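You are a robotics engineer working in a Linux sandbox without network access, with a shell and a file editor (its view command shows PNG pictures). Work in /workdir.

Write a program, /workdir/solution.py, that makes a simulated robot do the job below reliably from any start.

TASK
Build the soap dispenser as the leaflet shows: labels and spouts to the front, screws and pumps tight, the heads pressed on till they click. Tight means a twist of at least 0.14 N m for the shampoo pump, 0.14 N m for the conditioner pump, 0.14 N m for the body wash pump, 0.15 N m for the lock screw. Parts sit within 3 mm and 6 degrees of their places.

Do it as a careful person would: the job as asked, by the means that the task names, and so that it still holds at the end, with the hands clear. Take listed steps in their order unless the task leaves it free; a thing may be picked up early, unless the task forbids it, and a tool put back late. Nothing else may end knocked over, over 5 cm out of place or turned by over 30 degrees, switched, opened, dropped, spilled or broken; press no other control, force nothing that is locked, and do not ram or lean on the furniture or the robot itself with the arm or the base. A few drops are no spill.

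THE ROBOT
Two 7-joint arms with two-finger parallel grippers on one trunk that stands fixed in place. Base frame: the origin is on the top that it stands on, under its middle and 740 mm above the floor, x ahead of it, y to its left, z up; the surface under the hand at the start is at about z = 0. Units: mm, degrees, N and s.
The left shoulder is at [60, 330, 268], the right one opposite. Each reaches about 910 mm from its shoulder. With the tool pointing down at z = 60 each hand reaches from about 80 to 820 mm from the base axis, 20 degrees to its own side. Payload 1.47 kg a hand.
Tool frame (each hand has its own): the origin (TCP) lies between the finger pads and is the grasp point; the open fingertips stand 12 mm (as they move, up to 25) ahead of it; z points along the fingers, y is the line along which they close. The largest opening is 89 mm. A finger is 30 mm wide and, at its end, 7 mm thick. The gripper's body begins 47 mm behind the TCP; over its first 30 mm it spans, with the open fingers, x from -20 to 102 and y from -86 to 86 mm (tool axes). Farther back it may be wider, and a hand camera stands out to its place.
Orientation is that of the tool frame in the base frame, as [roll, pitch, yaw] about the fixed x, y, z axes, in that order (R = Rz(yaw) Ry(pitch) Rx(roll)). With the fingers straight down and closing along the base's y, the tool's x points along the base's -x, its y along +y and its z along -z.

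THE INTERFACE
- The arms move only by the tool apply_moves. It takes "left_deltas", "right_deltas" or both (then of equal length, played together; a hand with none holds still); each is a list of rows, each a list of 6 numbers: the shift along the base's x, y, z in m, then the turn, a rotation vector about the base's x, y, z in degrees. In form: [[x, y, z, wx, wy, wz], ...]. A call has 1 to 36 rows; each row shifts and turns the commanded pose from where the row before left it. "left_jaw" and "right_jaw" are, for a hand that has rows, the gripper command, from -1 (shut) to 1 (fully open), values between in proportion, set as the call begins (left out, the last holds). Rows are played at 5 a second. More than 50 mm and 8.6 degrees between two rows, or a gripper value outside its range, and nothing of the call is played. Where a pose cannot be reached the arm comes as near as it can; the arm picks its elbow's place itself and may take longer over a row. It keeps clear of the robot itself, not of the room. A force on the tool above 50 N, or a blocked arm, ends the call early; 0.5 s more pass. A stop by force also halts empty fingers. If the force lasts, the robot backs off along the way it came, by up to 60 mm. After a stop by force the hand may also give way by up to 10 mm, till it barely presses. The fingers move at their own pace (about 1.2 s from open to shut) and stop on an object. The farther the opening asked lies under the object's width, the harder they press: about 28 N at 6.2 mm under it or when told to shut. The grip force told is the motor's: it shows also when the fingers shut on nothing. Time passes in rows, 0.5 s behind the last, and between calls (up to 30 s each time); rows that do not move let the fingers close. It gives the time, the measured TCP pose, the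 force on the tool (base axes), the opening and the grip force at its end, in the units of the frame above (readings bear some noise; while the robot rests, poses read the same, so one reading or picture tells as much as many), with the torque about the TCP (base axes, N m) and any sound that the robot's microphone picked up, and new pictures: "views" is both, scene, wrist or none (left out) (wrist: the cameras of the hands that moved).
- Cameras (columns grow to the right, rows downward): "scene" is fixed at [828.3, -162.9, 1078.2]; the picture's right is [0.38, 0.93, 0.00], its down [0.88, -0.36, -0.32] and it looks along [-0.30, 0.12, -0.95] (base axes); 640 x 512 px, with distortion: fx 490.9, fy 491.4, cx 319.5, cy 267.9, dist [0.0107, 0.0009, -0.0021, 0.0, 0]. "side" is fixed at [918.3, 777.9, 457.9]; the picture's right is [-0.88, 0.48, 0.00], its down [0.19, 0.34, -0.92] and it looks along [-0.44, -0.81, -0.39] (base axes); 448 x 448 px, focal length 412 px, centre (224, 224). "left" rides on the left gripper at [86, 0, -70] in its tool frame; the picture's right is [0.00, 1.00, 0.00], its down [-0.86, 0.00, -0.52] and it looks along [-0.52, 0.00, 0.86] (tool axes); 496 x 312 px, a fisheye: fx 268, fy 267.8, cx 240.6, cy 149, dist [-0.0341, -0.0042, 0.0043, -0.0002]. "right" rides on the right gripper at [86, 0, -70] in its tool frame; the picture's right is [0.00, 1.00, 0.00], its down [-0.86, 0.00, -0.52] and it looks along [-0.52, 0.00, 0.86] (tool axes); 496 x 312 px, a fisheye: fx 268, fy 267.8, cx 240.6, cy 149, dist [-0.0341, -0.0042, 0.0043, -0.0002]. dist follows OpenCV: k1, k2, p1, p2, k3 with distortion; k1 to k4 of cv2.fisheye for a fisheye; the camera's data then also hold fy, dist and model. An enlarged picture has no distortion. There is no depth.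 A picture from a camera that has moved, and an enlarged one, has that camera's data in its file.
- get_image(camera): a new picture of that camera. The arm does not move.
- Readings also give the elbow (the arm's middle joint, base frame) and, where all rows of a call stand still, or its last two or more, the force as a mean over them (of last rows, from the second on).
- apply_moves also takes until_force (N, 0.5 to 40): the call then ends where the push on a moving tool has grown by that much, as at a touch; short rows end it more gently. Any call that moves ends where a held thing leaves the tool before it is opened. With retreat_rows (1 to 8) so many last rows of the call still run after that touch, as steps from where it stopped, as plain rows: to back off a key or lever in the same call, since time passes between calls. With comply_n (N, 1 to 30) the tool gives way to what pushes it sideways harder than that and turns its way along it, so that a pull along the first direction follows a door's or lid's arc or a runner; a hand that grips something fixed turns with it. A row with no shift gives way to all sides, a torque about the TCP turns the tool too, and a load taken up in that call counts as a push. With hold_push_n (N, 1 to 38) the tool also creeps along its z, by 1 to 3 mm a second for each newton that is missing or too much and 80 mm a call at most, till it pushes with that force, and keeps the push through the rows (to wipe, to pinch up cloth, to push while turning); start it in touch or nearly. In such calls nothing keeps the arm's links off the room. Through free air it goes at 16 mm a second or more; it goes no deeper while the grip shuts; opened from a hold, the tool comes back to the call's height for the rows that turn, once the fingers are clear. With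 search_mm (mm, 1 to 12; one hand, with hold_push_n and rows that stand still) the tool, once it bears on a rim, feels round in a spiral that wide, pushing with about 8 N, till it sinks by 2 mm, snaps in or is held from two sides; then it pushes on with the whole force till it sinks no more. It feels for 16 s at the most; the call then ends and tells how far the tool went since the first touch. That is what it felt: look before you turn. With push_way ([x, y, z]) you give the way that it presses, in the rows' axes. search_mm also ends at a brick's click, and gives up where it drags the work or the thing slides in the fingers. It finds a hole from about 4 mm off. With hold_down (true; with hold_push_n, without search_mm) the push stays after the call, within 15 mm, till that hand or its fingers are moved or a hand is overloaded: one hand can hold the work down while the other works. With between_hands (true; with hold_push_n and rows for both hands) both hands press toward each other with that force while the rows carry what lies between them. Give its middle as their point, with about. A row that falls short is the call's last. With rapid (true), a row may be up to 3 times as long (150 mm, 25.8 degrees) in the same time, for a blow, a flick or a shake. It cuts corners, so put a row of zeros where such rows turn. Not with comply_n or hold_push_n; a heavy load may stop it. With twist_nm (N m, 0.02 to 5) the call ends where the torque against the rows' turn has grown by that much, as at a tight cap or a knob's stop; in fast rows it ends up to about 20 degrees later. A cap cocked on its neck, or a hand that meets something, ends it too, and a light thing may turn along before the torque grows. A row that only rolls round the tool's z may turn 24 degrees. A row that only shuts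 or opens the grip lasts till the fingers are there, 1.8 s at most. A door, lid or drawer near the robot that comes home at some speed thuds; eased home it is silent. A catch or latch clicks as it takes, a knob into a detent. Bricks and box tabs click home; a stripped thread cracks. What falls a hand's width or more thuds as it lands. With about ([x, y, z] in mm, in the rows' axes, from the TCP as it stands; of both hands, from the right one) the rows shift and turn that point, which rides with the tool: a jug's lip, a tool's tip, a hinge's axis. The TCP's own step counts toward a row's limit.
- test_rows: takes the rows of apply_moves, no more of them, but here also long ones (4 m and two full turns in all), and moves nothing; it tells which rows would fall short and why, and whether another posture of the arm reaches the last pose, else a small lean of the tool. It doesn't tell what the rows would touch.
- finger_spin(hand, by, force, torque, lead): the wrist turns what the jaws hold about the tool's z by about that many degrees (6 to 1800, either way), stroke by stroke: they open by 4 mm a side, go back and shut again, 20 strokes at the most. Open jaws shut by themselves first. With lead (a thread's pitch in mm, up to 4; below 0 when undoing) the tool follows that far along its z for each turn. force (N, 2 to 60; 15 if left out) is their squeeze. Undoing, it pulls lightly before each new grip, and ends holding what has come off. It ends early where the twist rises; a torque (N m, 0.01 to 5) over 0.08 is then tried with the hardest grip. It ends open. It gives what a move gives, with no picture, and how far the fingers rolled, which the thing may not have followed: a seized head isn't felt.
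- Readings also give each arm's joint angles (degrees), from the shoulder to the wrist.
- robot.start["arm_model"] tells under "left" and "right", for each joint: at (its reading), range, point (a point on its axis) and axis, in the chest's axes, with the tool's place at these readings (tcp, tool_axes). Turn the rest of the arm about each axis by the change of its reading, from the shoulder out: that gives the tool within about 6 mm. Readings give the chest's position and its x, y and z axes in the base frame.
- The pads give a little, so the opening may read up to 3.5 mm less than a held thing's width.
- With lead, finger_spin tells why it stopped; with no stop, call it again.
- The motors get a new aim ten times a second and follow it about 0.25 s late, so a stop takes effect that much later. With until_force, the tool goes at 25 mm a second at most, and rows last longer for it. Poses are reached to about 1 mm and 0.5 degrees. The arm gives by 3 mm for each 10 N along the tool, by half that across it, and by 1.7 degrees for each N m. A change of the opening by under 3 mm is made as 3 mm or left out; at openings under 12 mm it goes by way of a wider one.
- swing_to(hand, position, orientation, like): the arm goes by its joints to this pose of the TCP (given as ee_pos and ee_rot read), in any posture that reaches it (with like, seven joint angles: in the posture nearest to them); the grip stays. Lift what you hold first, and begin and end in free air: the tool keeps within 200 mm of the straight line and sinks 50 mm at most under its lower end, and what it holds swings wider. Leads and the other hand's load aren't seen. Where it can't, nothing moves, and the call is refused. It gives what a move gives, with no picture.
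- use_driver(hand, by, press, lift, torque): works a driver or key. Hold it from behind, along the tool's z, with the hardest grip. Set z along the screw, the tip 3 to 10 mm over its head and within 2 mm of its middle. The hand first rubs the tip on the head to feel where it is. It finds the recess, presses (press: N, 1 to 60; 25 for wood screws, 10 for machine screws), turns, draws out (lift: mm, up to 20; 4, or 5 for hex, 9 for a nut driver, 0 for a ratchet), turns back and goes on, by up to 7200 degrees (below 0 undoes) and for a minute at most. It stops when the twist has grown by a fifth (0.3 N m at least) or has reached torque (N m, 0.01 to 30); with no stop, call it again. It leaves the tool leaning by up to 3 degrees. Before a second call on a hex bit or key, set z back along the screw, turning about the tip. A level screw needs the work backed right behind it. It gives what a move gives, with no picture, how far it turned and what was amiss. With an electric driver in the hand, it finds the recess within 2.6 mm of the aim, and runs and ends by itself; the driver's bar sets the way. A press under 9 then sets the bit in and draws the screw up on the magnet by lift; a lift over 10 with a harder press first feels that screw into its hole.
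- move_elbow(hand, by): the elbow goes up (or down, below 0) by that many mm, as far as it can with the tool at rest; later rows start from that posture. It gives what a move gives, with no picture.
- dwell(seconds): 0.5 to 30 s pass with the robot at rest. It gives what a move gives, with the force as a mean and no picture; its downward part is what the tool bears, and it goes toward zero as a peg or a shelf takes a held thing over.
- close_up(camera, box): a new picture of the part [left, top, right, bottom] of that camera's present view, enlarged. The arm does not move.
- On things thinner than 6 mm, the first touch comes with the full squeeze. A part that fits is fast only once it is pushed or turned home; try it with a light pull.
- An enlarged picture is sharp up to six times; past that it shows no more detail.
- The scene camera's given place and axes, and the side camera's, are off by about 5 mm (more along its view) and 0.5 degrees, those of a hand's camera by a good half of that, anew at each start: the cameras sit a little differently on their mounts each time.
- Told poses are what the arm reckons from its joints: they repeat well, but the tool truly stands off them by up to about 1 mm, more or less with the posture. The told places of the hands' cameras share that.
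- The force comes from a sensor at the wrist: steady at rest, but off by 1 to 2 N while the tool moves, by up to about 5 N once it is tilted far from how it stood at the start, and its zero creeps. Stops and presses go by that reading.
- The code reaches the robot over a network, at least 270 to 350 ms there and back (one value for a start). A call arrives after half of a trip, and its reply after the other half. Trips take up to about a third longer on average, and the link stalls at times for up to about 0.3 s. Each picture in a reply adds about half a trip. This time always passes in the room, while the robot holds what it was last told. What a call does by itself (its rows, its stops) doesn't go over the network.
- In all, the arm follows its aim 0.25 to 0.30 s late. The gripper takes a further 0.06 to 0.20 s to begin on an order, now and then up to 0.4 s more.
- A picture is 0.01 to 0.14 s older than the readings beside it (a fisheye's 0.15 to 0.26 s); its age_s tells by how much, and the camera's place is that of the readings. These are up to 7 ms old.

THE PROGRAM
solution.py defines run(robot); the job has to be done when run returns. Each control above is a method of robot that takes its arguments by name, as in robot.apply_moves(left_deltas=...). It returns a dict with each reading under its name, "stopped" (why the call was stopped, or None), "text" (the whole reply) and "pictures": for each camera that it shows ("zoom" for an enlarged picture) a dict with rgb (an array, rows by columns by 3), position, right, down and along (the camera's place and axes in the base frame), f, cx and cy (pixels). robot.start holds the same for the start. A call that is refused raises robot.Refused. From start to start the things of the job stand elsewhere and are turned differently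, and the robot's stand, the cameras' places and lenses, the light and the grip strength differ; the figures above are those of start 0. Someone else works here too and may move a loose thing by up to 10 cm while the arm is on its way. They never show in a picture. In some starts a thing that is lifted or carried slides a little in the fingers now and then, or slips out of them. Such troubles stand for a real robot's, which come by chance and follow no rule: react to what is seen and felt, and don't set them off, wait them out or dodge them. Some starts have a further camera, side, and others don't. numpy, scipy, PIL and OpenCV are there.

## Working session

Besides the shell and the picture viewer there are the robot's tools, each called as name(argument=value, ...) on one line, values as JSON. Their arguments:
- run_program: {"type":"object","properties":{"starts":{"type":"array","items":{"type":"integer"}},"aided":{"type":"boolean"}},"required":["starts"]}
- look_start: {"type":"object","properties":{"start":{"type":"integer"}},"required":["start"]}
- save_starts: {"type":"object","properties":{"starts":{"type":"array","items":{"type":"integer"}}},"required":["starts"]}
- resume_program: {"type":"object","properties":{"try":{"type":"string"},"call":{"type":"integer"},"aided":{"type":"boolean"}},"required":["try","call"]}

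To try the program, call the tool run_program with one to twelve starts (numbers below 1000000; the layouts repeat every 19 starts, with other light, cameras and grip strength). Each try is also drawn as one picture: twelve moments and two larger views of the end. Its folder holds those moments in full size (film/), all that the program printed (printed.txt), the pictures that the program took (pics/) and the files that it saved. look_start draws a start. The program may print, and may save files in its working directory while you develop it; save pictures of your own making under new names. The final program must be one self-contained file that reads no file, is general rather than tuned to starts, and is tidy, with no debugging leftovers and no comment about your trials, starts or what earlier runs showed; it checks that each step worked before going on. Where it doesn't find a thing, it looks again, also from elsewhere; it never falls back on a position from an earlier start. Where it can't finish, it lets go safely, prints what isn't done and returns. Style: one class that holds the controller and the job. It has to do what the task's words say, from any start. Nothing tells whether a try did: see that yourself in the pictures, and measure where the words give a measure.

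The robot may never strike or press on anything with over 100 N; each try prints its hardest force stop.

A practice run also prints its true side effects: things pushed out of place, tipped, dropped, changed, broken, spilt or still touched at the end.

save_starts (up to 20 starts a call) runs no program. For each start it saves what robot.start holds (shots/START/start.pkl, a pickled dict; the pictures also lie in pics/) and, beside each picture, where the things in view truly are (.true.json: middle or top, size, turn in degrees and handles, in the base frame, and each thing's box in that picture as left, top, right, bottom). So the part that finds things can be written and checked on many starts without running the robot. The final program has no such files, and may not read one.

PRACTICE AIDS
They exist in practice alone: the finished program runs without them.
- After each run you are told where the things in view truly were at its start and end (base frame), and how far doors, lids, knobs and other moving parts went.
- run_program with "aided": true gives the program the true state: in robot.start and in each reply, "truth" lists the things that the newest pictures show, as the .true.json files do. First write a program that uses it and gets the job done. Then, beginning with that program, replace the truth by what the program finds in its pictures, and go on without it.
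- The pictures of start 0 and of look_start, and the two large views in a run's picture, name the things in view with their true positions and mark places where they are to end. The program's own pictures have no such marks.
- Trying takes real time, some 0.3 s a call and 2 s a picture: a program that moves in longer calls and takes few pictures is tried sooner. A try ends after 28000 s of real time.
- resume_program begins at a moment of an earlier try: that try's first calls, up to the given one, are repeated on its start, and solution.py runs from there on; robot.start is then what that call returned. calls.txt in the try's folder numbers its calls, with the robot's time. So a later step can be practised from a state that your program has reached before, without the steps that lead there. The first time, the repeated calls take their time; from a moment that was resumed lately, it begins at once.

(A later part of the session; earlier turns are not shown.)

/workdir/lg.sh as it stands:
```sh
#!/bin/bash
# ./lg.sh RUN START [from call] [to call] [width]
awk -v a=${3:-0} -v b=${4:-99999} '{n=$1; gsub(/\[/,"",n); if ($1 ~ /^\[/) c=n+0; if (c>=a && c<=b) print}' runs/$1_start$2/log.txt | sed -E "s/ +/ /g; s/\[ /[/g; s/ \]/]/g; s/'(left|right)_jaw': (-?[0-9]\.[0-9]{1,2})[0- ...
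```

run_program(starts=[173,177,178,179,180,181,184,185,186,187,188,189], aided=true)

```text
start 173: the program ran to its end; ended at 1851 s after 624 calls; force stops 0; side effects: none; picture: runs/021_start173/film.png
truly, at the start (base frame, mm): dispenser stand middle [488.0, -3.0, 58.0], turned 22.0 degrees; shampoo flask middle [399.0, -240.0, 67.0], turned 92.0 degrees; body wash flask middle [403.0, -325.0, 67.0], turned 92.0 degrees; conditioner flask middle [407.0, -410.0, 67.0], turned 92.0 degrees; drip grid middle [537.0, 270.0, 16.0], turned 91.0 degrees; bottle yoke middle [498.0, -321.0, 17.0], turned 92.0 degrees; drip pan middle [573.0, -318.0, 11.0], turned 92.0 degrees; shampoo pump middle [378.0, 306.0, 81.0], turned 91.0 degrees; body wash pump middle [379.0, 250.0, 81.0], turned 91.0 degrees; conditioner pump middle [376.0, 362.0, 81.0], turned 91.0 degrees; shampoo pump head middle [469.0, 343.0, 13.0], turned 91.0 degrees; conditioner pump head middle [472.0, 223.0, 13.0], turned 91.0 degrees; lock screw middle [590.0, 353.0, 16.0], turned 91.0 degrees; body wash pump head middle [471.0, 283.0, 13.0], turned 91.0 degrees; lock screw middle [607.0, 307.0, 8.0], turned -35.0 degrees; bottle tray middle [483.0, -322.0, 7.0], turned 92.0 degrees
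truly, at the end (base frame, mm): dispenser stand middle [488.0, -3.0, 58.0], turned 22.0 degrees; shampoo flask middle [423.0, -8.0, 73.0], turned 23.0 degrees; body wash flask middle [539.0, 38.0, 73.0], turned 22.0 degrees; conditioner flask middle [481.0, 15.0, 73.0], turned 23.0 degrees; drip grid middle [501.0, -35.0, 26.0], turned -158.0 degrees; bottle yoke middle [482.0, 15.0, 118.0], turned -159.0 degrees; drip pan middle [501.0, -34.0, 17.0], turned -158.0 degrees; shampoo pump middle [423.0, -8.0, 88.0], turned 54.0 degrees; body wash pump middle [539.0, 38.0, 88.0], turned 53.0 degrees; conditioner pump middle [481.0, 15.0, 88.0], turned 54.0 degrees; shampoo pump head middle [430.0, -24.0, 157.0], turned 22.0 degrees; conditioner pump head middle [487.0, -1.0, 157.0], turned 21.0 degrees; lock screw middle [577.0, 54.0, 115.0], turned -84.0 degrees; body wash pump head middle [545.0, 22.0, 157.0], turned 22.0 degrees; lock screw middle [384.0, -23.0, 115.0], turned 7.0 degrees; guest towel middle [256.0, 535.0, 24.0], its own corners [[373.0, 495.0, 7.0], [357.0, 599.0, 7.0], [149.0, 599.0, 25.0], [131.0, 475.0, 49.0]], 26% lying open
The dispenser is built.

start 177: the program ran to its end; ended at 1774 s after 623 calls; force stops 0; side effects: none; picture: runs/021_start177/film.png
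truly, at the start (base frame, mm): dispenser stand middle [537.0, -1.0, 58.0], turned 110.0 degrees; shampoo flask middle [449.0, -242.0, 67.0], turned 85.0 degrees; body wash flask middle [442.0, -327.0, 67.0], turned 85.0 degrees; conditioner flask middle [435.0, -412.0, 67.0], turned 85.0 degrees; drip grid middle [581.0, 256.0, 16.0], turned 87.0 degrees; bottle yoke middle [537.0, -335.0, 17.0], turned 85.0 degrees; drip pan middle [611.0, -341.0, 11.0], turned 85.0 degrees; shampoo pump middle [425.0, 305.0, 81.0], turned 87.0 degrees; body wash pump middle [422.0, 249.0, 81.0], turned 87.0 degrees; conditioner pump middle [428.0, 361.0, 81.0], turned 87.0 degrees; shampoo pump head middle [519.0, 335.0, 13.0], turned 87.0 degrees; conditioner pump head middle [512.0, 215.0, 13.0], turned 87.0 degrees; lock screw middle [640.0, 335.0, 16.0], turned 87.0 degrees; body wash pump head middle [505.0, 273.0, 13.0], turned -123.0 degrees; lock screw middle [653.0, 295.0, 16.0], turned 61.0 degrees; soap dispenser leaflet middle [256.0, -18.0, 133.0], turned 90.0 degrees
truly, at the end (base frame, mm): dispenser stand middle [537.0, -1.0, 58.0], turned 110.0 degrees; shampoo flask middle [540.0, -65.0, 73.0], turned 110.0 degrees; body wash flask middle [497.0, 51.0, 73.0], turned 111.0 degrees; conditioner flask middle [518.0, -8.0, 73.0], turned 111.0 degrees; drip grid middle [570.0, 10.0, 26.0], turned 110.0 degrees; bottle yoke middle [519.0, -8.0, 118.0], turned 111.0 degrees; drip pan middle [569.0, 11.0, 17.0], turned 110.0 degrees; shampoo pump middle [540.0, -65.0, 88.0], turned 48.0 degrees; body wash pump middle [497.0, 51.0, 88.0], turned 49.0 degrees; conditioner pump middle [518.0, -8.0, 88.0], turned 47.0 degrees; shampoo pump head middle [557.0, -59.0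, 157.0], turned 111.0 degrees; conditioner pump head middle [535.0, -1.0, 157.0], turned 111.0 degrees; lock screw middle [482.0, 90.0, 115.0], turned -27.0 degrees; body wash pump head middle [513.0, 56.0, 157.0], turned 109.0 degrees; lock screw middle [554.0, -105.0, 115.0], turned 31.0 degrees; guest towel middle [306.0, 535.0, 24.0], its own corners [[423.0, 495.0, 7.0], [407.0, 599.0, 7.0], [199.0, 599.0, 25.0], [181.0, 475.0, 49.0]], 26% lying open
The dispenser is built.

start 178: the program ran to its end; ended at 1780 s after 607 calls; force stops 0; side effects: none; picture: runs/021_start178/film.png
truly, at the start (base frame, mm): dispenser stand middle [503.0, -38.0, 58.0], turned -155.0 degrees; shampoo flask middle [394.0, -235.0, 67.0], turned 95.0 degrees; body wash flask middle [401.0, -320.0, 67.0], turned 95.0 degrees; conditioner flask middle [408.0, -405.0, 67.0], turned 95.0 degrees; drip grid middle [548.0, 261.0, 16.0], turned 86.0 degrees; bottle yoke middle [496.0, -312.0, 17.0], turned 95.0 degrees; drip pan middle [570.0, -306.0, 11.0], turned 95.0 degrees; shampoo pump middle [392.0, 312.0, 81.0], turned 86.0 degrees; body wash pump middle [388.0, 256.0, 81.0], turned 86.0 degrees; conditioner pump middle [396.0, 368.0, 81.0], turned 86.0 degrees; shampoo pump head middle [486.0, 340.0, 13.0], turned 86.0 degrees; conditioner pump head middle [478.0, 221.0, 13.0], turned 86.0 degrees; lock screw middle [607.0, 339.0, 16.0], turned 86.0 degrees; body wash pump head middle [490.0, 284.0, 13.0], turned 139.0 degrees; lock screw middle [604.0, 295.0, 16.0], turned 86.0 degrees; soap dispenser leaflet middle [209.0, -29.0, 133.0], turned 91.0 degrees
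truly, at the end (base frame, mm): dispenser stand middle [503.0, -38.0, 58.0], turned -155.0 degrees; shampoo flask middle [568.0, -30.0, 73.0], turned -154.0 degrees; body wash flask middle [455.0, -82.0, 73.0], turned -155.0 degrees; conditioner flask middle [511.0, -56.0, 73.0], turned -155.0 degrees; drip grid middle [489.0, -7.0, 26.0], turned -156.0 degrees; bottle yoke middle [511.0, -56.0, 118.0], turned -156.0 degrees; drip pan middle [489.0, -6.0, 17.0], turned -156.0 degrees; shampoo pump middle [568.0, -30.0, 88.0], turned 44.0 degrees; body wash pump middle [455.0, -82.0, 88.0], turned 50.0 degrees; conditioner pump middle [511.0, -56.0, 88.0], turned 51.0 degrees; shampoo pump head middle [561.0, -14.0, 157.0], turned -156.0 degrees; conditioner pump head middle [503.0, -40.0, 157.0], turned -155.0 degrees; lock screw middle [606.0, -12.0, 115.0], turned -57.0 degrees; body wash pump head middle [448.0, -66.0, 157.0], turned -156.0 degrees; lock screw middle [417.0, -99.0, 115.0], turned 35.0 degrees; guest towel middle [256.0, 535.0, 24.0], its own corners [[373.0, 495.0, 7.0], [357.0, 599.0, 7.0], [149.0, 599.0, 25.0], [131.0, 475.0, 49.0]], 26% lying open
The dispenser is built.

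start 179: the program ran to its end; ended at 1834 s after 634 calls; force stops 0; side effects: none; picture: runs/021_start179/film.png
truly, at the start (base frame, mm): dispenser stand middle [484.0, 55.0, 58.0], turned 145.0 degrees; shampoo flask middle [383.0, -190.0, 67.0], turned 89.0 degrees; body wash flask middle [381.0, -275.0, 67.0], turned 89.0 degrees; conditioner flask middle [379.0, -360.0, 67.0], turned 89.0 degrees; drip grid middle [541.0, 313.0, 16.0], turned 90.0 degrees; bottle yoke middle [476.0, -277.0, 17.0], turned 89.0 degrees; drip pan middle [551.0, -279.0, 11.0], turned 89.0 degrees; shampoo pump middle [382.0, 354.0, 81.0], turned 90.0 degrees; body wash pump middle [382.0, 298.0, 81.0], turned 90.0 degrees; conditioner pump middle [382.0, 410.0, 81.0], turned 90.0 degrees; shampoo pump head middle [475.0, 388.0, 13.0], turned 90.0 degrees; conditioner pump head middle [474.0, 268.0, 13.0], turned 90.0 degrees; lock screw middle [595.0, 395.0, 16.0], turned 90.0 degrees; body wash pump head middle [474.0, 328.0, 13.0], turned 90.0 degrees; lock screw middle [578.0, 351.0, 8.0], turned 45.0 degrees; pump tray middle [487.0, 353.0, 58.0], turned 90.0 degrees
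truly, at the end (base frame, mm): dispenser stand middle [484.0, 55.0, 58.0], turned 145.0 degrees; shampoo flask middle [523.0, 3.0, 73.0], turned 145.0 degrees; body wash flask middle [422.0, 75.0, 73.0], turned 145.0 degrees; conditioner flask middle [473.0, 39.0, 73.0], turned 145.0 degrees; drip grid middle [505.0, 81.0, 26.0], turned 145.0 degrees; bottle yoke middle [473.0, 39.0, 118.0], turned -35.0 degrees; drip pan middle [504.0, 82.0, 17.0], turned -35.0 degrees; shampoo pump middle [523.0, 3.0, 88.0], turned 58.0 degrees; body wash pump middle [422.0, 75.0, 88.0], turned 56.0 degrees; conditioner pump middle [473.0, 39.0, 88.0], turned 54.0 degrees; shampoo pump head middle [533.0, 17.0, 157.0], turned 145.0 degrees; conditioner pump head middle [483.0, 54.0, 157.0], turned 145.0 degrees; lock screw middle [558.0, -22.0, 115.0], turned -57.0 degrees; body wash pump head middle [432.0, 89.0, 157.0], turned 144.0 degrees; lock screw middle [388.0, 99.0, 115.0], turned -85.0 degrees; guest towel middle [256.0, 585.0, 24.0], its own corners [[373.0, 545.0, 7.0], [357.0, 649.0, 7.0], [149.0, 649.0, 25.0], [131.0, 525.0, 49.0]], 26% lying open
The dispenser is built.

start 180: the program ran to its end; ended at 2023 s after 691 calls; force stops 0; side effects: none; picture: runs/021_start180/film.png
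truly, at the start (base frame, mm): dispenser stand middle [561.0, 32.0, 58.0], turned 153.0 degrees; shampoo flask middle [453.0, -185.0, 67.0], turned 92.0 degrees; body wash flask middle [456.0, -269.0, 67.0], turned 92.0 degrees; conditioner flask middle [459.0, -354.0, 67.0], turned 92.0 degrees; drip grid middle [598.0, 315.0, 16.0], turned 93.0 degrees; bottle yoke middle [551.0, -266.0, 17.0], turned 92.0 degrees; drip pan middle [626.0, -264.0, 11.0], turned 92.0 degrees; shampoo pump middle [437.0, 347.0, 81.0], turned 93.0 degrees; body wash pump middle [439.0, 291.0, 81.0], turned 93.0 degrees; conditioner pump middle [434.0, 403.0, 81.0], turned 93.0 degrees; shampoo pump head middle [528.0, 387.0, 13.0], turned 93.0 degrees; conditioner pump head middle [533.0, 267.0, 13.0], turned 93.0 degrees; lock screw middle [648.0, 399.0, 16.0], turned 93.0 degrees; body wash pump head middle [531.0, 320.0, 13.0], turned 151.0 degrees; lock screw middle [650.0, 355.0, 16.0], turned 93.0 degrees; soap dispenser leaflet middle [263.0, 83.0, 133.0], turned 86.0 degrees
truly, at the end (base frame, mm): dispenser stand middle [561.0, 32.0, 58.0], turned 153.0 degrees; shampoo flask middle [607.0, -13.0, 73.0], turned 153.0 degrees; body wash flask middle [496.0, 43.0, 73.0], turned 153.0 degrees; conditioner flask middle [551.0, 15.0, 73.0], turned 153.0 degrees; drip grid middle [576.0, 61.0, 26.0], turned 153.0 degrees; bottle yoke middle [551.0, 15.0, 118.0], turned -27.0 degrees; drip pan middle [576.0, 61.0, 17.0], turned -27.0 degrees; shampoo pump middle [607.0, -13.0, 88.0], turned 65.0 degrees; body wash pump middle [496.0, 43.0, 88.0], turned 73.0 degrees; conditioner pump middle [551.0, 15.0, 88.0], turned 66.0 degrees; shampoo pump head middle [615.0, 2.0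, 157.0], turned 152.0 degrees; conditioner pump head middle [559.0, 30.0, 157.0], turned 153.0 degrees; lock screw middle [644.0, -33.0, 115.0], turned -44.0 degrees; body wash pump head middle [504.0, 59.0, 157.0], turned 154.0 degrees; lock screw middle [459.0, 61.0, 115.0], turned 40.0 degrees; guest towel middle [306.0, 585.0, 24.0], its own corners [[423.0, 545.0, 7.0], [407.0, 649.0, 7.0], [199.0, 649.0, 25.0], [181.0, 525.0, 49.0]], 26% lying open
the orange flask: the orange flask slipped out of the fingers
the orange flask: the orange flask is not where it should be
the orange flask: the orange flask is not where it should be
The dispenser is built.

start 181: the program ran to its end; ended at 1747 s after 591 calls; force stops 0; side effects: none; picture: runs/021_start181/film.png
truly, at the start (base frame, mm): dispenser stand middle [557.0, -82.0, 58.0], turned -82.0 degrees; shampoo flask middle [449.0, -331.0, 67.0], turned 93.0 degrees; body wash flask middle [452.0, -416.0, 67.0], turned 93.0 degrees; conditioner flask middle [456.0, -501.0, 67.0], turned 93.0 degrees; drip grid middle [578.0, 171.0, 16.0], turned 91.0 degrees; bottle yoke middle [547.0, -411.0, 17.0], turned 93.0 degrees; drip pan middle [622.0, -408.0, 11.0], turned 93.0 degrees; shampoo pump middle [419.0, 209.0, 81.0], turned 91.0 degrees; body wash pump middle [419.0, 153.0, 81.0], turned 91.0 degrees; conditioner pump middle [418.0, 265.0, 81.0], turned 91.0 degrees; shampoo pump head middle [511.0, 245.0, 13.0], turned 91.0 degrees; conditioner pump head middle [512.0, 125.0, 13.0], turned 91.0 degrees; lock screw middle [645.0, 251.0, 16.0], turned -171.0 degrees; body wash pump head middle [511.0, 185.0, 13.0], turned 91.0 degrees; lock screw middle [632.0, 209.0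, 16.0], turned 91.0 degrees; soap dispenser leaflet middle [255.0, -68.0, 133.0], turned 91.0 degrees
truly, at the end (base frame, mm): dispenser stand middle [556.0, -82.0, 58.0], turned -82.0 degrees; shampoo flask middle [568.0, -17.0, 73.0], turned -82.0 degrees; body wash flask middle [584.0, -140.0, 73.0], turned -82.0 degrees; conditioner flask middle [576.0, -79.0, 73.0], turned -83.0 degrees; drip grid middle [522.0, -87.0, 26.0], turned 98.0 degrees; bottle yoke middle [576.0, -80.0, 118.0], turned -82.0 degrees; drip pan middle [522.0, -87.0, 17.0], turned -82.0 degrees; shampoo pump middle [568.0, -17.0, 88.0], turned 69.0 degrees; body wash pump middle [584.0, -140.0, 88.0], turned 39.0 degrees; conditioner pump middle [576.0, -79.0, 88.0], turned 38.0 degrees; shampoo pump head middle [550.0, -20.0, 157.0], turned -81.0 degrees; conditioner pump head middle [559.0, -81.0, 157.0], turned -82.0 degrees; lock screw middle [590.0, -182.0, 115.0], turned 17.0 degrees; body wash pump head middle [567.0, -143.0, 157.0], turned -81.0 degrees; lock screw middle [562.0, 24.0, 115.0], turned 44.0 degrees; guest towel middle [306.0, 435.0, 24.0], its own corners [[423.0, 395.0, 7.0], [407.0, 499.0, 7.0], [199.0, 499.0, 25.0], [181.0, 375.0, 49.0]], 26% lying open
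The dispenser is built.

start 184: the program ran to its end; ended at 1507 s after 646 calls; force stops 0; side effects: disp key is still touched; picture: runs/021_start184/film.png
truly, at the start (base frame, mm): dispenser stand middle [551.0, 50.0, 58.0], turned -37.0 degrees; shampoo flask middle [443.0, -185.0, 67.0], turned 95.0 degrees; body wash flask middle [451.0, -270.0, 67.0], turned 95.0 degrees; conditioner flask middle [459.0, -355.0, 67.0], turned 95.0 degrees; drip grid middle [579.0, 325.0, 16.0], turned 90.0 degrees; bottle yoke middle [545.0, -261.0, 17.0], turned 95.0 degrees; drip pan middle [620.0, -254.0, 11.0], turned 95.0 degrees; shampoo pump middle [420.0, 365.0, 81.0], turned 90.0 degrees; body wash pump middle [420.0, 309.0, 81.0], turned 90.0 degrees; conditioner pump middle [420.0, 421.0, 81.0], turned 90.0 degrees; shampoo pump head middle [513.0, 400.0, 13.0], turned 90.0 degrees; conditioner pump head middle [525.0, 261.0, 13.0], turned 26.0 degrees; lock screw middle [633.0, 407.0, 16.0], turned 90.0 degrees; body wash pump head middle [513.0, 340.0, 13.0], turned 90.0 degrees; lock screw middle [633.0, 363.0, 16.0], turned 90.0 degrees; soap dispenser leaflet middle [264.0, 69.0, 133.0], turned 91.0 degrees
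truly, at the end (base frame, mm): dispenser stand middle [550.0, 49.0, 58.0], turned -37.0 degrees; shampoo flask middle [513.0, 102.0, 73.0], turned -37.0 degrees; body wash flask middle [612.0, 28.0, 73.0], turned -36.0 degrees; conditioner flask middle [562.0, 66.0, 73.0], turned -37.0 degrees; drip grid middle [531.0, 21.0, 26.0], turned 144.0 degrees; bottle yoke middle [562.0, 65.0, 118.0], turned -36.0 degrees; drip pan middle [531.0, 22.0, 17.0], turned -36.0 degrees; shampoo pump middle [420.0, 365.0, 81.0], turned 90.0 degrees; body wash pump middle [420.0, 309.0, 81.0], turned 90.0 degrees; conditioner pump middle [420.0, 421.0, 81.0], turned 90.0 degrees; shampoo pump head middle [513.0, 400.0, 13.0], turned 90.0 degrees; conditioner pump head middle [525.0, 261.0, 13.0], turned 26.0 degrees; lock screw middle [646.0, 4.0, 115.0], turned -60.0 degrees; body wash pump head middle [513.0, 340.0, 13.0], turned 90.0 degrees; lock screw middle [479.0, 127.0, 115.0], turned 34.0 degrees; hex key middle [632.0, 462.0, 100.0], turned 90.0 degrees
putting back the key: the key met something as it was set down
putting back the key: the key met something as it was set down
putting back the key: the key met something as it was set down
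clearing the hands: the key met something as it was set down
clearing the hands: the key met something as it was set down
Not done: putting back the key, the orange pump, the green pump, the blue pump, the orange head, the green head, the blue head

start 185: the program ran to its end; ended at 1913 s after 633 calls; force stops 0; side effects: none; picture: runs/021_start185/film.png
truly, at the start (base frame, mm): dispenser stand middle [423.0, -34.0, 58.0], turned 29.0 degrees; shampoo flask middle [354.0, -274.0, 67.0], turned 87.0 degrees; body wash flask middle [349.0, -358.0, 67.0], turned 87.0 degrees; conditioner flask middle [345.0, -443.0, 67.0], turned 87.0 degrees; drip grid middle [479.0, 225.0, 16.0], turned 90.0 degrees; bottle yoke middle [444.0, -363.0, 17.0], turned 87.0 degrees; drip pan middle [519.0, -367.0, 11.0], turned 87.0 degrees; shampoo pump middle [320.0, 265.0, 81.0], turned 90.0 degrees; body wash pump middle [320.0, 209.0, 81.0], turned 90.0 degrees; conditioner pump middle [320.0, 321.0, 81.0], turned 90.0 degrees; shampoo pump head middle [413.0, 300.0, 13.0], turned 90.0 degrees; conditioner pump head middle [413.0, 180.0, 13.0], turned 90.0 degrees; lock screw middle [516.0, 294.0, 8.0], turned -139.0 degrees; body wash pump head middle [413.0, 240.0, 13.0], turned 90.0 degrees; lock screw middle [533.0, 263.0, 16.0], turned 90.0 degrees; pump tray middle [425.0, 265.0, 58.0], turned 90.0 degrees
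truly, at the end (base frame, mm): dispenser stand middle [424.0, -34.0, 58.0], turned 29.0 degrees; shampoo flask middle [359.0, -46.0, 73.0], turned 30.0 degrees; body wash flask middle [468.0, 14.0, 73.0], turned 30.0 degrees; conditioner flask middle [413.0, -16.0, 73.0], turned 29.0 degrees; drip grid middle [439.0, -64.0, 26.0], turned -151.0 degrees; bottle yoke middle [414.0, -15.0, 118.0], turned -151.0 degrees; drip pan middle [439.0, -63.0, 17.0], turned -151.0 degrees; shampoo pump middle [359.0, -46.0, 88.0], turned 30.0 degrees; body wash pump middle [468.0, 14.0, 88.0], turned 90.0 degrees; conditioner pump middle [413.0, -16.0, 88.0], turned 58.0 degrees; shampoo pump head middle [368.0, -61.0, 157.0], turned 29.0 degrees; conditioner pump head middle [422.0, -31.0, 156.0], turned 29.0 degrees; lock screw middle [323.0, -66.0, 115.0], turned -54.0 degrees; body wash pump head middle [477.0, -2.0, 157.0], turned 28.0 degrees; lock screw middle [505.0, 34.0, 115.0], turned 38.0 degrees; guest towel middle [206.0, 485.0, 24.0], its own corners [[323.0, 445.0, 7.0], [307.0, 549.0, 7.0], [99.0, 549.0, 25.0], [81.0, 425.0, 49.0]], 26% lying open
The dispenser is built.

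start 186: the program ran to its end; ended at 1949 s after 666 calls; force stops 0; side effects: none; picture: runs/021_start186/film.png
truly, at the start (base frame, mm): dispenser stand middle [525.0, -105.0, 58.0], turned 145.0 degrees; shampoo flask middle [443.0, -319.0, 67.0], turned 93.0 degrees; body wash flask middle [447.0, -404.0, 67.0], turned 93.0 degrees; conditioner flask middle [452.0, -488.0, 67.0], turned 93.0 degrees; drip grid middle [604.0, 166.0, 16.0], turned 93.0 degrees; bottle yoke middle [542.0, -399.0, 17.0], turned 93.0 degrees; drip pan middle [617.0, -395.0, 11.0], turned 93.0 degrees; shampoo pump middle [443.0, 199.0, 81.0], turned 93.0 degrees; body wash pump middle [446.0, 143.0, 81.0], turned 93.0 degrees; conditioner pump middle [441.0, 255.0, 81.0], turned 93.0 degrees; shampoo pump head middle [534.0, 238.0, 13.0], turned 93.0 degrees; conditioner pump head middle [540.0, 118.0, 13.0], turned 93.0 degrees; lock screw middle [654.0, 251.0, 16.0], turned 93.0 degrees; body wash pump head middle [526.0, 159.0, 13.0], turned -74.0 degrees; lock screw middle [648.0, 185.0, 8.0], turned -67.0 degrees; soap dispenser leaflet middle [265.0, -85.0, 133.0], turned 91.0 degrees
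truly, at the end (base frame, mm): dispenser stand middle [525.0, -104.0, 58.0], turned 145.0 degrees; shampoo flask middle [564.0, -156.0, 73.0], turned 145.0 degrees; body wash flask middle [463.0, -85.0, 73.0], turned 146.0 degrees; conditioner flask middle [514.0, -120.0, 73.0], turned 145.0 degrees; drip grid middle [546.0, -77.0, 26.0], turned 145.0 degrees; bottle yoke middle [514.0, -120.0, 118.0], turned 145.0 degrees; drip pan middle [545.0, -76.0, 17.0], turned 145.0 degrees; shampoo pump middle [564.0, -156.0, 88.0], turned 60.0 degrees; body wash pump middle [463.0, -85.0, 88.0], turned 90.0 degrees; conditioner pump middle [514.0, -120.0, 88.0], turned 58.0 degrees; shampoo pump head middle [574.0, -141.0, 157.0], turned 145.0 degrees; conditioner pump head middle [524.0, -106.0, 157.0], turned 144.0 degrees; lock screw middle [599.0, -180.0, 115.0], turned -47.0 degrees; body wash pump head middle [473.0, -70.0, 157.0], turned 146.0 degrees; lock screw middle [429.0, -61.0, 115.0], turned -87.0 degrees; guest towel middle [306.0, 435.0, 24.0], its own corners [[423.0, 395.0, 7.0], [407.0, 499.0, 7.0], [199.0, 499.0, 25.0], [181.0, 375.0, 49.0]], 26% lying open
The dispenser is built.

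start 187: the program ran to its end; ended at 2011 s after 735 calls; force stops 0; side effects: none; picture: runs/021_start187/film.png
truly, at the start (base frame, mm): dispenser stand middle [536.0, 51.0, 58.0], turned -105.0 degrees; shampoo flask middle [432.0, -193.0, 67.0], turned 93.0 degrees; body wash flask middle [436.0, -278.0, 67.0], turned 93.0 degrees; conditioner flask middle [440.0, -363.0, 67.0], turned 93.0 degrees; drip grid middle [579.0, 325.0, 16.0], turned 90.0 degrees; bottle yoke middle [531.0, -273.0, 17.0], turned 93.0 degrees; drip pan middle [606.0, -270.0, 11.0], turned 93.0 degrees; shampoo pump middle [420.0, 365.0, 81.0], turned 90.0 degrees; body wash pump middle [420.0, 309.0, 81.0], turned 90.0 degrees; conditioner pump middle [420.0, 421.0, 81.0], turned 90.0 degrees; shampoo pump head middle [513.0, 400.0, 13.0], turned 90.0 degrees; conditioner pump head middle [513.0, 280.0, 13.0], turned 90.0 degrees; lock screw middle [633.0, 407.0, 16.0], turned 90.0 degrees; body wash pump head middle [504.0, 340.0, 13.0], turned 165.0 degrees; lock screw middle [633.0, 363.0, 16.0], turned 90.0 degrees; soap dispenser leaflet middle [260.0, 50.0, 133.0], turned 90.0 degrees
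truly, at the end (base frame, mm): dispenser stand middle [535.0, 51.0, 58.0], turned -105.0 degrees; shampoo flask middle [571.0, 105.0, 73.0], turned -104.0 degrees; body wash flask middle [538.0, -15.0, 73.0], turned -105.0 degrees; conditioner flask middle [554.0, 45.0, 73.0], turned -105.0 degrees; drip grid middle [502.0, 59.0, 26.0], turned 75.0 degrees; bottle yoke middle [554.0, 45.0, 118.0], turned 75.0 degrees; drip pan middle [502.0, 59.0, 17.0], turned 75.0 degrees; shampoo pump middle [571.0, 105.0, 88.0], turned 77.0 degrees; body wash pump middle [538.0, -15.0, 88.0], turned 46.0 degrees; conditioner pump middle [554.0, 45.0, 88.0], turned 45.0 degrees; shampoo pump head middle [554.0, 109.0, 157.0], turned -104.0 degrees; conditioner pump head middle [537.0, 50.0, 156.0], turned -104.0 degrees; lock screw middle [527.0, -55.0, 115.0], turned -4.0 degrees; body wash pump head middle [521.0, -10.0, 157.0], turned -106.0 degrees; lock screw middle [582.0, 146.0, 115.0], turned 29.0 degrees; guest towel middle [306.0, 585.0, 24.0], its own corners [[423.0, 545.0, 7.0], [407.0, 649.0, 7.0], [199.0, 649.0, 25.0], [181.0, 525.0, 49.0]], 26% lying open
tightening the screws: the key does not turn the second screw tight
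the green head: the green head is not where it should be
The dispenser is built.

start 188: the program ran to its end; ended at 2452 s after 953 calls; force stops 0; side effects: disp wash head is still touched; picture: runs/021_start188/film.png
truly, at the start (base frame, mm): dispenser stand middle [537.0, 77.0, 58.0], turned -111.0 degrees; shampoo flask middle [450.0, -144.0, 67.0], turned 90.0 degrees; body wash flask middle [450.0, -229.0, 67.0], turned 90.0 degrees; conditioner flask middle [449.0, -314.0, 67.0], turned 90.0 degrees; drip grid middle [582.0, 355.0, 16.0], turned 87.0 degrees; bottle yoke middle [545.0, -229.0, 17.0], turned 90.0 degrees; drip pan middle [620.0, -230.0, 11.0], turned 90.0 degrees; shampoo pump middle [426.0, 404.0, 81.0], turned 87.0 degrees; body wash pump middle [422.0, 348.0, 81.0], turned 87.0 degrees; conditioner pump middle [429.0, 460.0, 81.0], turned 87.0 degrees; shampoo pump head middle [533.0, 428.0, 13.0], turned 143.0 degrees; conditioner pump head middle [513.0, 314.0, 13.0], turned 87.0 degrees; body wash pump head middle [517.0, 374.0, 13.0], turned 87.0 degrees; soap dispenser leaflet middle [263.0, 39.0, 133.0], turned 92.0 degrees; pump tray middle [530.0, 398.0, 58.0], turned 87.0 degrees; bottle tray middle [530.0, -229.0, 7.0], turned 90.0 degrees
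truly, at the end (base frame, mm): dispenser stand middle [537.0, 77.0, 58.0], turned -112.0 degrees; shampoo flask middle [578.0, 127.0, 73.0], turned -112.0 degrees; body wash flask middle [533.0, 12.0, 73.0], turned -111.0 degrees; conditioner flask middle [556.0, 69.0, 73.0], turned -111.0 degrees; drip grid middle [582.0, 351.0, 16.0], turned 86.0 degrees; bottle yoke middle [556.0, 70.0, 118.0], turned 69.0 degrees; drip pan middle [506.0, 89.0, 17.0], turned 68.0 degrees; shampoo pump middle [578.0, 127.0, 88.0], turned 66.0 degrees; body wash pump middle [533.0, 12.0, 87.0], turned 60.0 degrees; conditioner pump middle [556.0, 69.0, 88.0], turned 37.0 degrees; shampoo pump head middle [562.0, 134.0, 157.0], turned -110.0 degrees; conditioner pump head middle [540.0, 76.0, 157.0], turned -110.0 degrees; lock screw middle [517.0, -27.0, 115.0], turned -9.0 degrees; body wash pump head middle [516.0, 18.0, 160.0], turned -112.0 degrees; soap dispenser leaflet middle [263.0, 39.0, 133.0], turned 92.0 degrees; bottle tray middle [530.0, -229.0, 7.0], turned 90.0 degrees
the drip grid: the grid does not go into its place
the drip grid: the grid does not go into its place
the drip grid: the grid does not go into its place
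the drip grid: the grid does not go into its place
the drip grid: the grid does not go into its place
the drip grid: the grid does not go into its place
GIVEN UP the drip grid
time up

start 189: the program ran to its end; ended at 1278 s after 444 calls; force stops 0; side effects: disp key is still touched; picture: runs/021_start189/film.png
truly, at the start (base frame, mm): dispenser stand middle [558.0, -124.0, 58.0], turned 32.0 degrees; shampoo flask middle [445.0, -330.0, 67.0], turned 90.0 degrees; body wash flask middle [445.0, -415.0, 67.0], turned 90.0 degrees; conditioner flask middle [445.0, -500.0, 67.0], turned 90.0 degrees; drip grid middle [586.0, 171.0, 16.0], turned 93.0 degrees; bottle yoke middle [540.0, -415.0, 17.0], turned 90.0 degrees; drip pan middle [615.0, -415.0, 11.0], turned 90.0 degrees; shampoo pump middle [425.0, 203.0, 81.0], turned 93.0 degrees; body wash pump middle [428.0, 147.0, 81.0], turned 93.0 degrees; conditioner pump middle [423.0, 259.0, 81.0], turned 93.0 degrees; shampoo pump head middle [516.0, 243.0, 13.0], turned 93.0 degrees; conditioner pump head middle [522.0, 123.0, 13.0], turned 93.0 degrees; lock screw middle [636.0, 256.0, 16.0], turned 93.0 degrees; body wash pump head middle [519.0, 183.0, 13.0], turned 93.0 degrees; lock screw middle [656.0, 214.0, 8.0], turned -143.0 degrees; soap dispenser leaflet middle [254.0, -171.0, 133.0], turned 92.0 degrees
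truly, at the end (base frame, mm): dispenser stand middle [558.0, -124.0, 58.0], turned 31.0 degrees; shampoo flask middle [495.0, -138.0, 73.0], turned 32.0 degrees; body wash flask middle [601.0, -74.0, 73.0], turned 31.0 degrees; conditioner flask middle [548.0, -106.0, 73.0], turned 32.0 degrees; drip grid middle [576.0, -153.0, 26.0], turned 31.0 degrees; bottle yoke middle [547.0, -106.0, 118.0], turned -149.0 degrees; drip pan middle [575.0, -152.0, 17.0], turned -149.0 degrees; shampoo pump middle [426.0, 203.0, 81.0], turned 93.0 degrees; body wash pump middle [428.0, 147.0, 81.0], turned 93.0 degrees; conditioner pump middle [423.0, 259.0, 81.0], turned 93.0 degrees; shampoo pump head middle [516.0, 242.0, 13.0], turned 93.0 degrees; conditioner pump head middle [522.0, 122.0, 13.0], turned 93.0 degrees; lock screw middle [637.0, -52.0, 115.0], turned -40.0 degrees; body wash pump head middle [519.0, 182.0, 13.0], turned 93.0 degrees; lock screw middle [459.0, -161.0, 115.0], turned -10.0 degrees; hex key middle [635.0, 301.0, 100.0], turned 93.0 degrees
tightening the screws: the left hand does not reach [651. -53. 235.]
tightening the screws: the left hand does not reach [645. -53. 235.]
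tightening the screws: the left hand does not reach [645. -53. 235.]
clearing the hands: the left hand does not reach [635. 293. 158.]
clearing the hands: the left hand does not reach [635. 293. 158.]
Not done: tightening the screws, putting back the key, the orange pump, the green pump, the blue pump, the orange head, the green head, the blue head
```

```bash
cd /workdir
cat lq.sh; ls runs/021_start184 | head -30; grep -n "STEP\|FAILED\|LOCK" runs/021_start184/log.txt | head -50
```

```text
#!/bin/bash
# short log
./lg.sh $1 $2 ${3:-0} ${4:-99999} 400 | grep -v "CHECKPOINT" | sed -E "s/ T \[[^]]*\]//; s/ J \[[^]]*\]//; s/'until_force'/uf/; s/ [0-9.]+s$//; s/stopped in row/STOP/" | cut -c1-${5:-170}
calls.txt
film
film.png
fit000.jpg
fit001.jpg
fit002.jpg
fit003.jpg
fit004.jpg
fit005.jpg
fit006.jpg
fit007.jpg
fit008.jpg
fit009.jpg
fit010.jpg
fit011.jpg
fit012.jpg
fit013.jpg
fit014.jpg
fit015.jpg
fit016.jpg
fit017.jpg
fit018.jpg
fit019.jpg
fit020.jpg
fit021.jpg
fit022.jpg
fit023.jpg
fit024.jpg
fit025.jpg
fit026.jpg
2:[0 0] STEP finding the parts t0
37:[25 795] STEP the drip pan t106
104:[56 1097] STEP the drip grid t198
152:[80 1287] STEP the orange flask t254
193:[102 1466] STEP the green flask t310
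230:[122 1617] STEP the blue flask t356
267:[141 1784] STEP the yoke t400
311:[162 2018] STEP the first screw t450
364:[196 2333] STEP the second screw t558
403:[217 2568] STEP running down the first screw t614
479:[281 3555] STEP running down the second screw t765
559:[349 4576] STEP tightening the screws t926
560:[349 4576] LOCK first screw [([646.0, 4.0, 115.0], -52.0), ([479.0, 127.0, 115.0], 43.0)]
596:[369 4754] LOCKED [([646.0, 4.0, 115.0], -60.0), ([479.0, 127.0, 115.0], 43.0)]
597:[369 4754] LOCK second screw [([646.0, 4.0, 115.0], -60.0), ([479.0, 127.0, 115.0], 43.0)]
622:[381 4868] LOCKED [([646.0, 4.0, 115.0], -60.0), ([479.0, 127.0, 115.0], 34.0)]
623:[381 4868] STEP putting back the key t989
744:[430 5303] FAILED putting back the key the key met something as it was set down
879:[486 5989] FAILED putting back the key the key met something as it was set down
1013:[542 6638] FAILED putting back the key the key met something as it was set down
```

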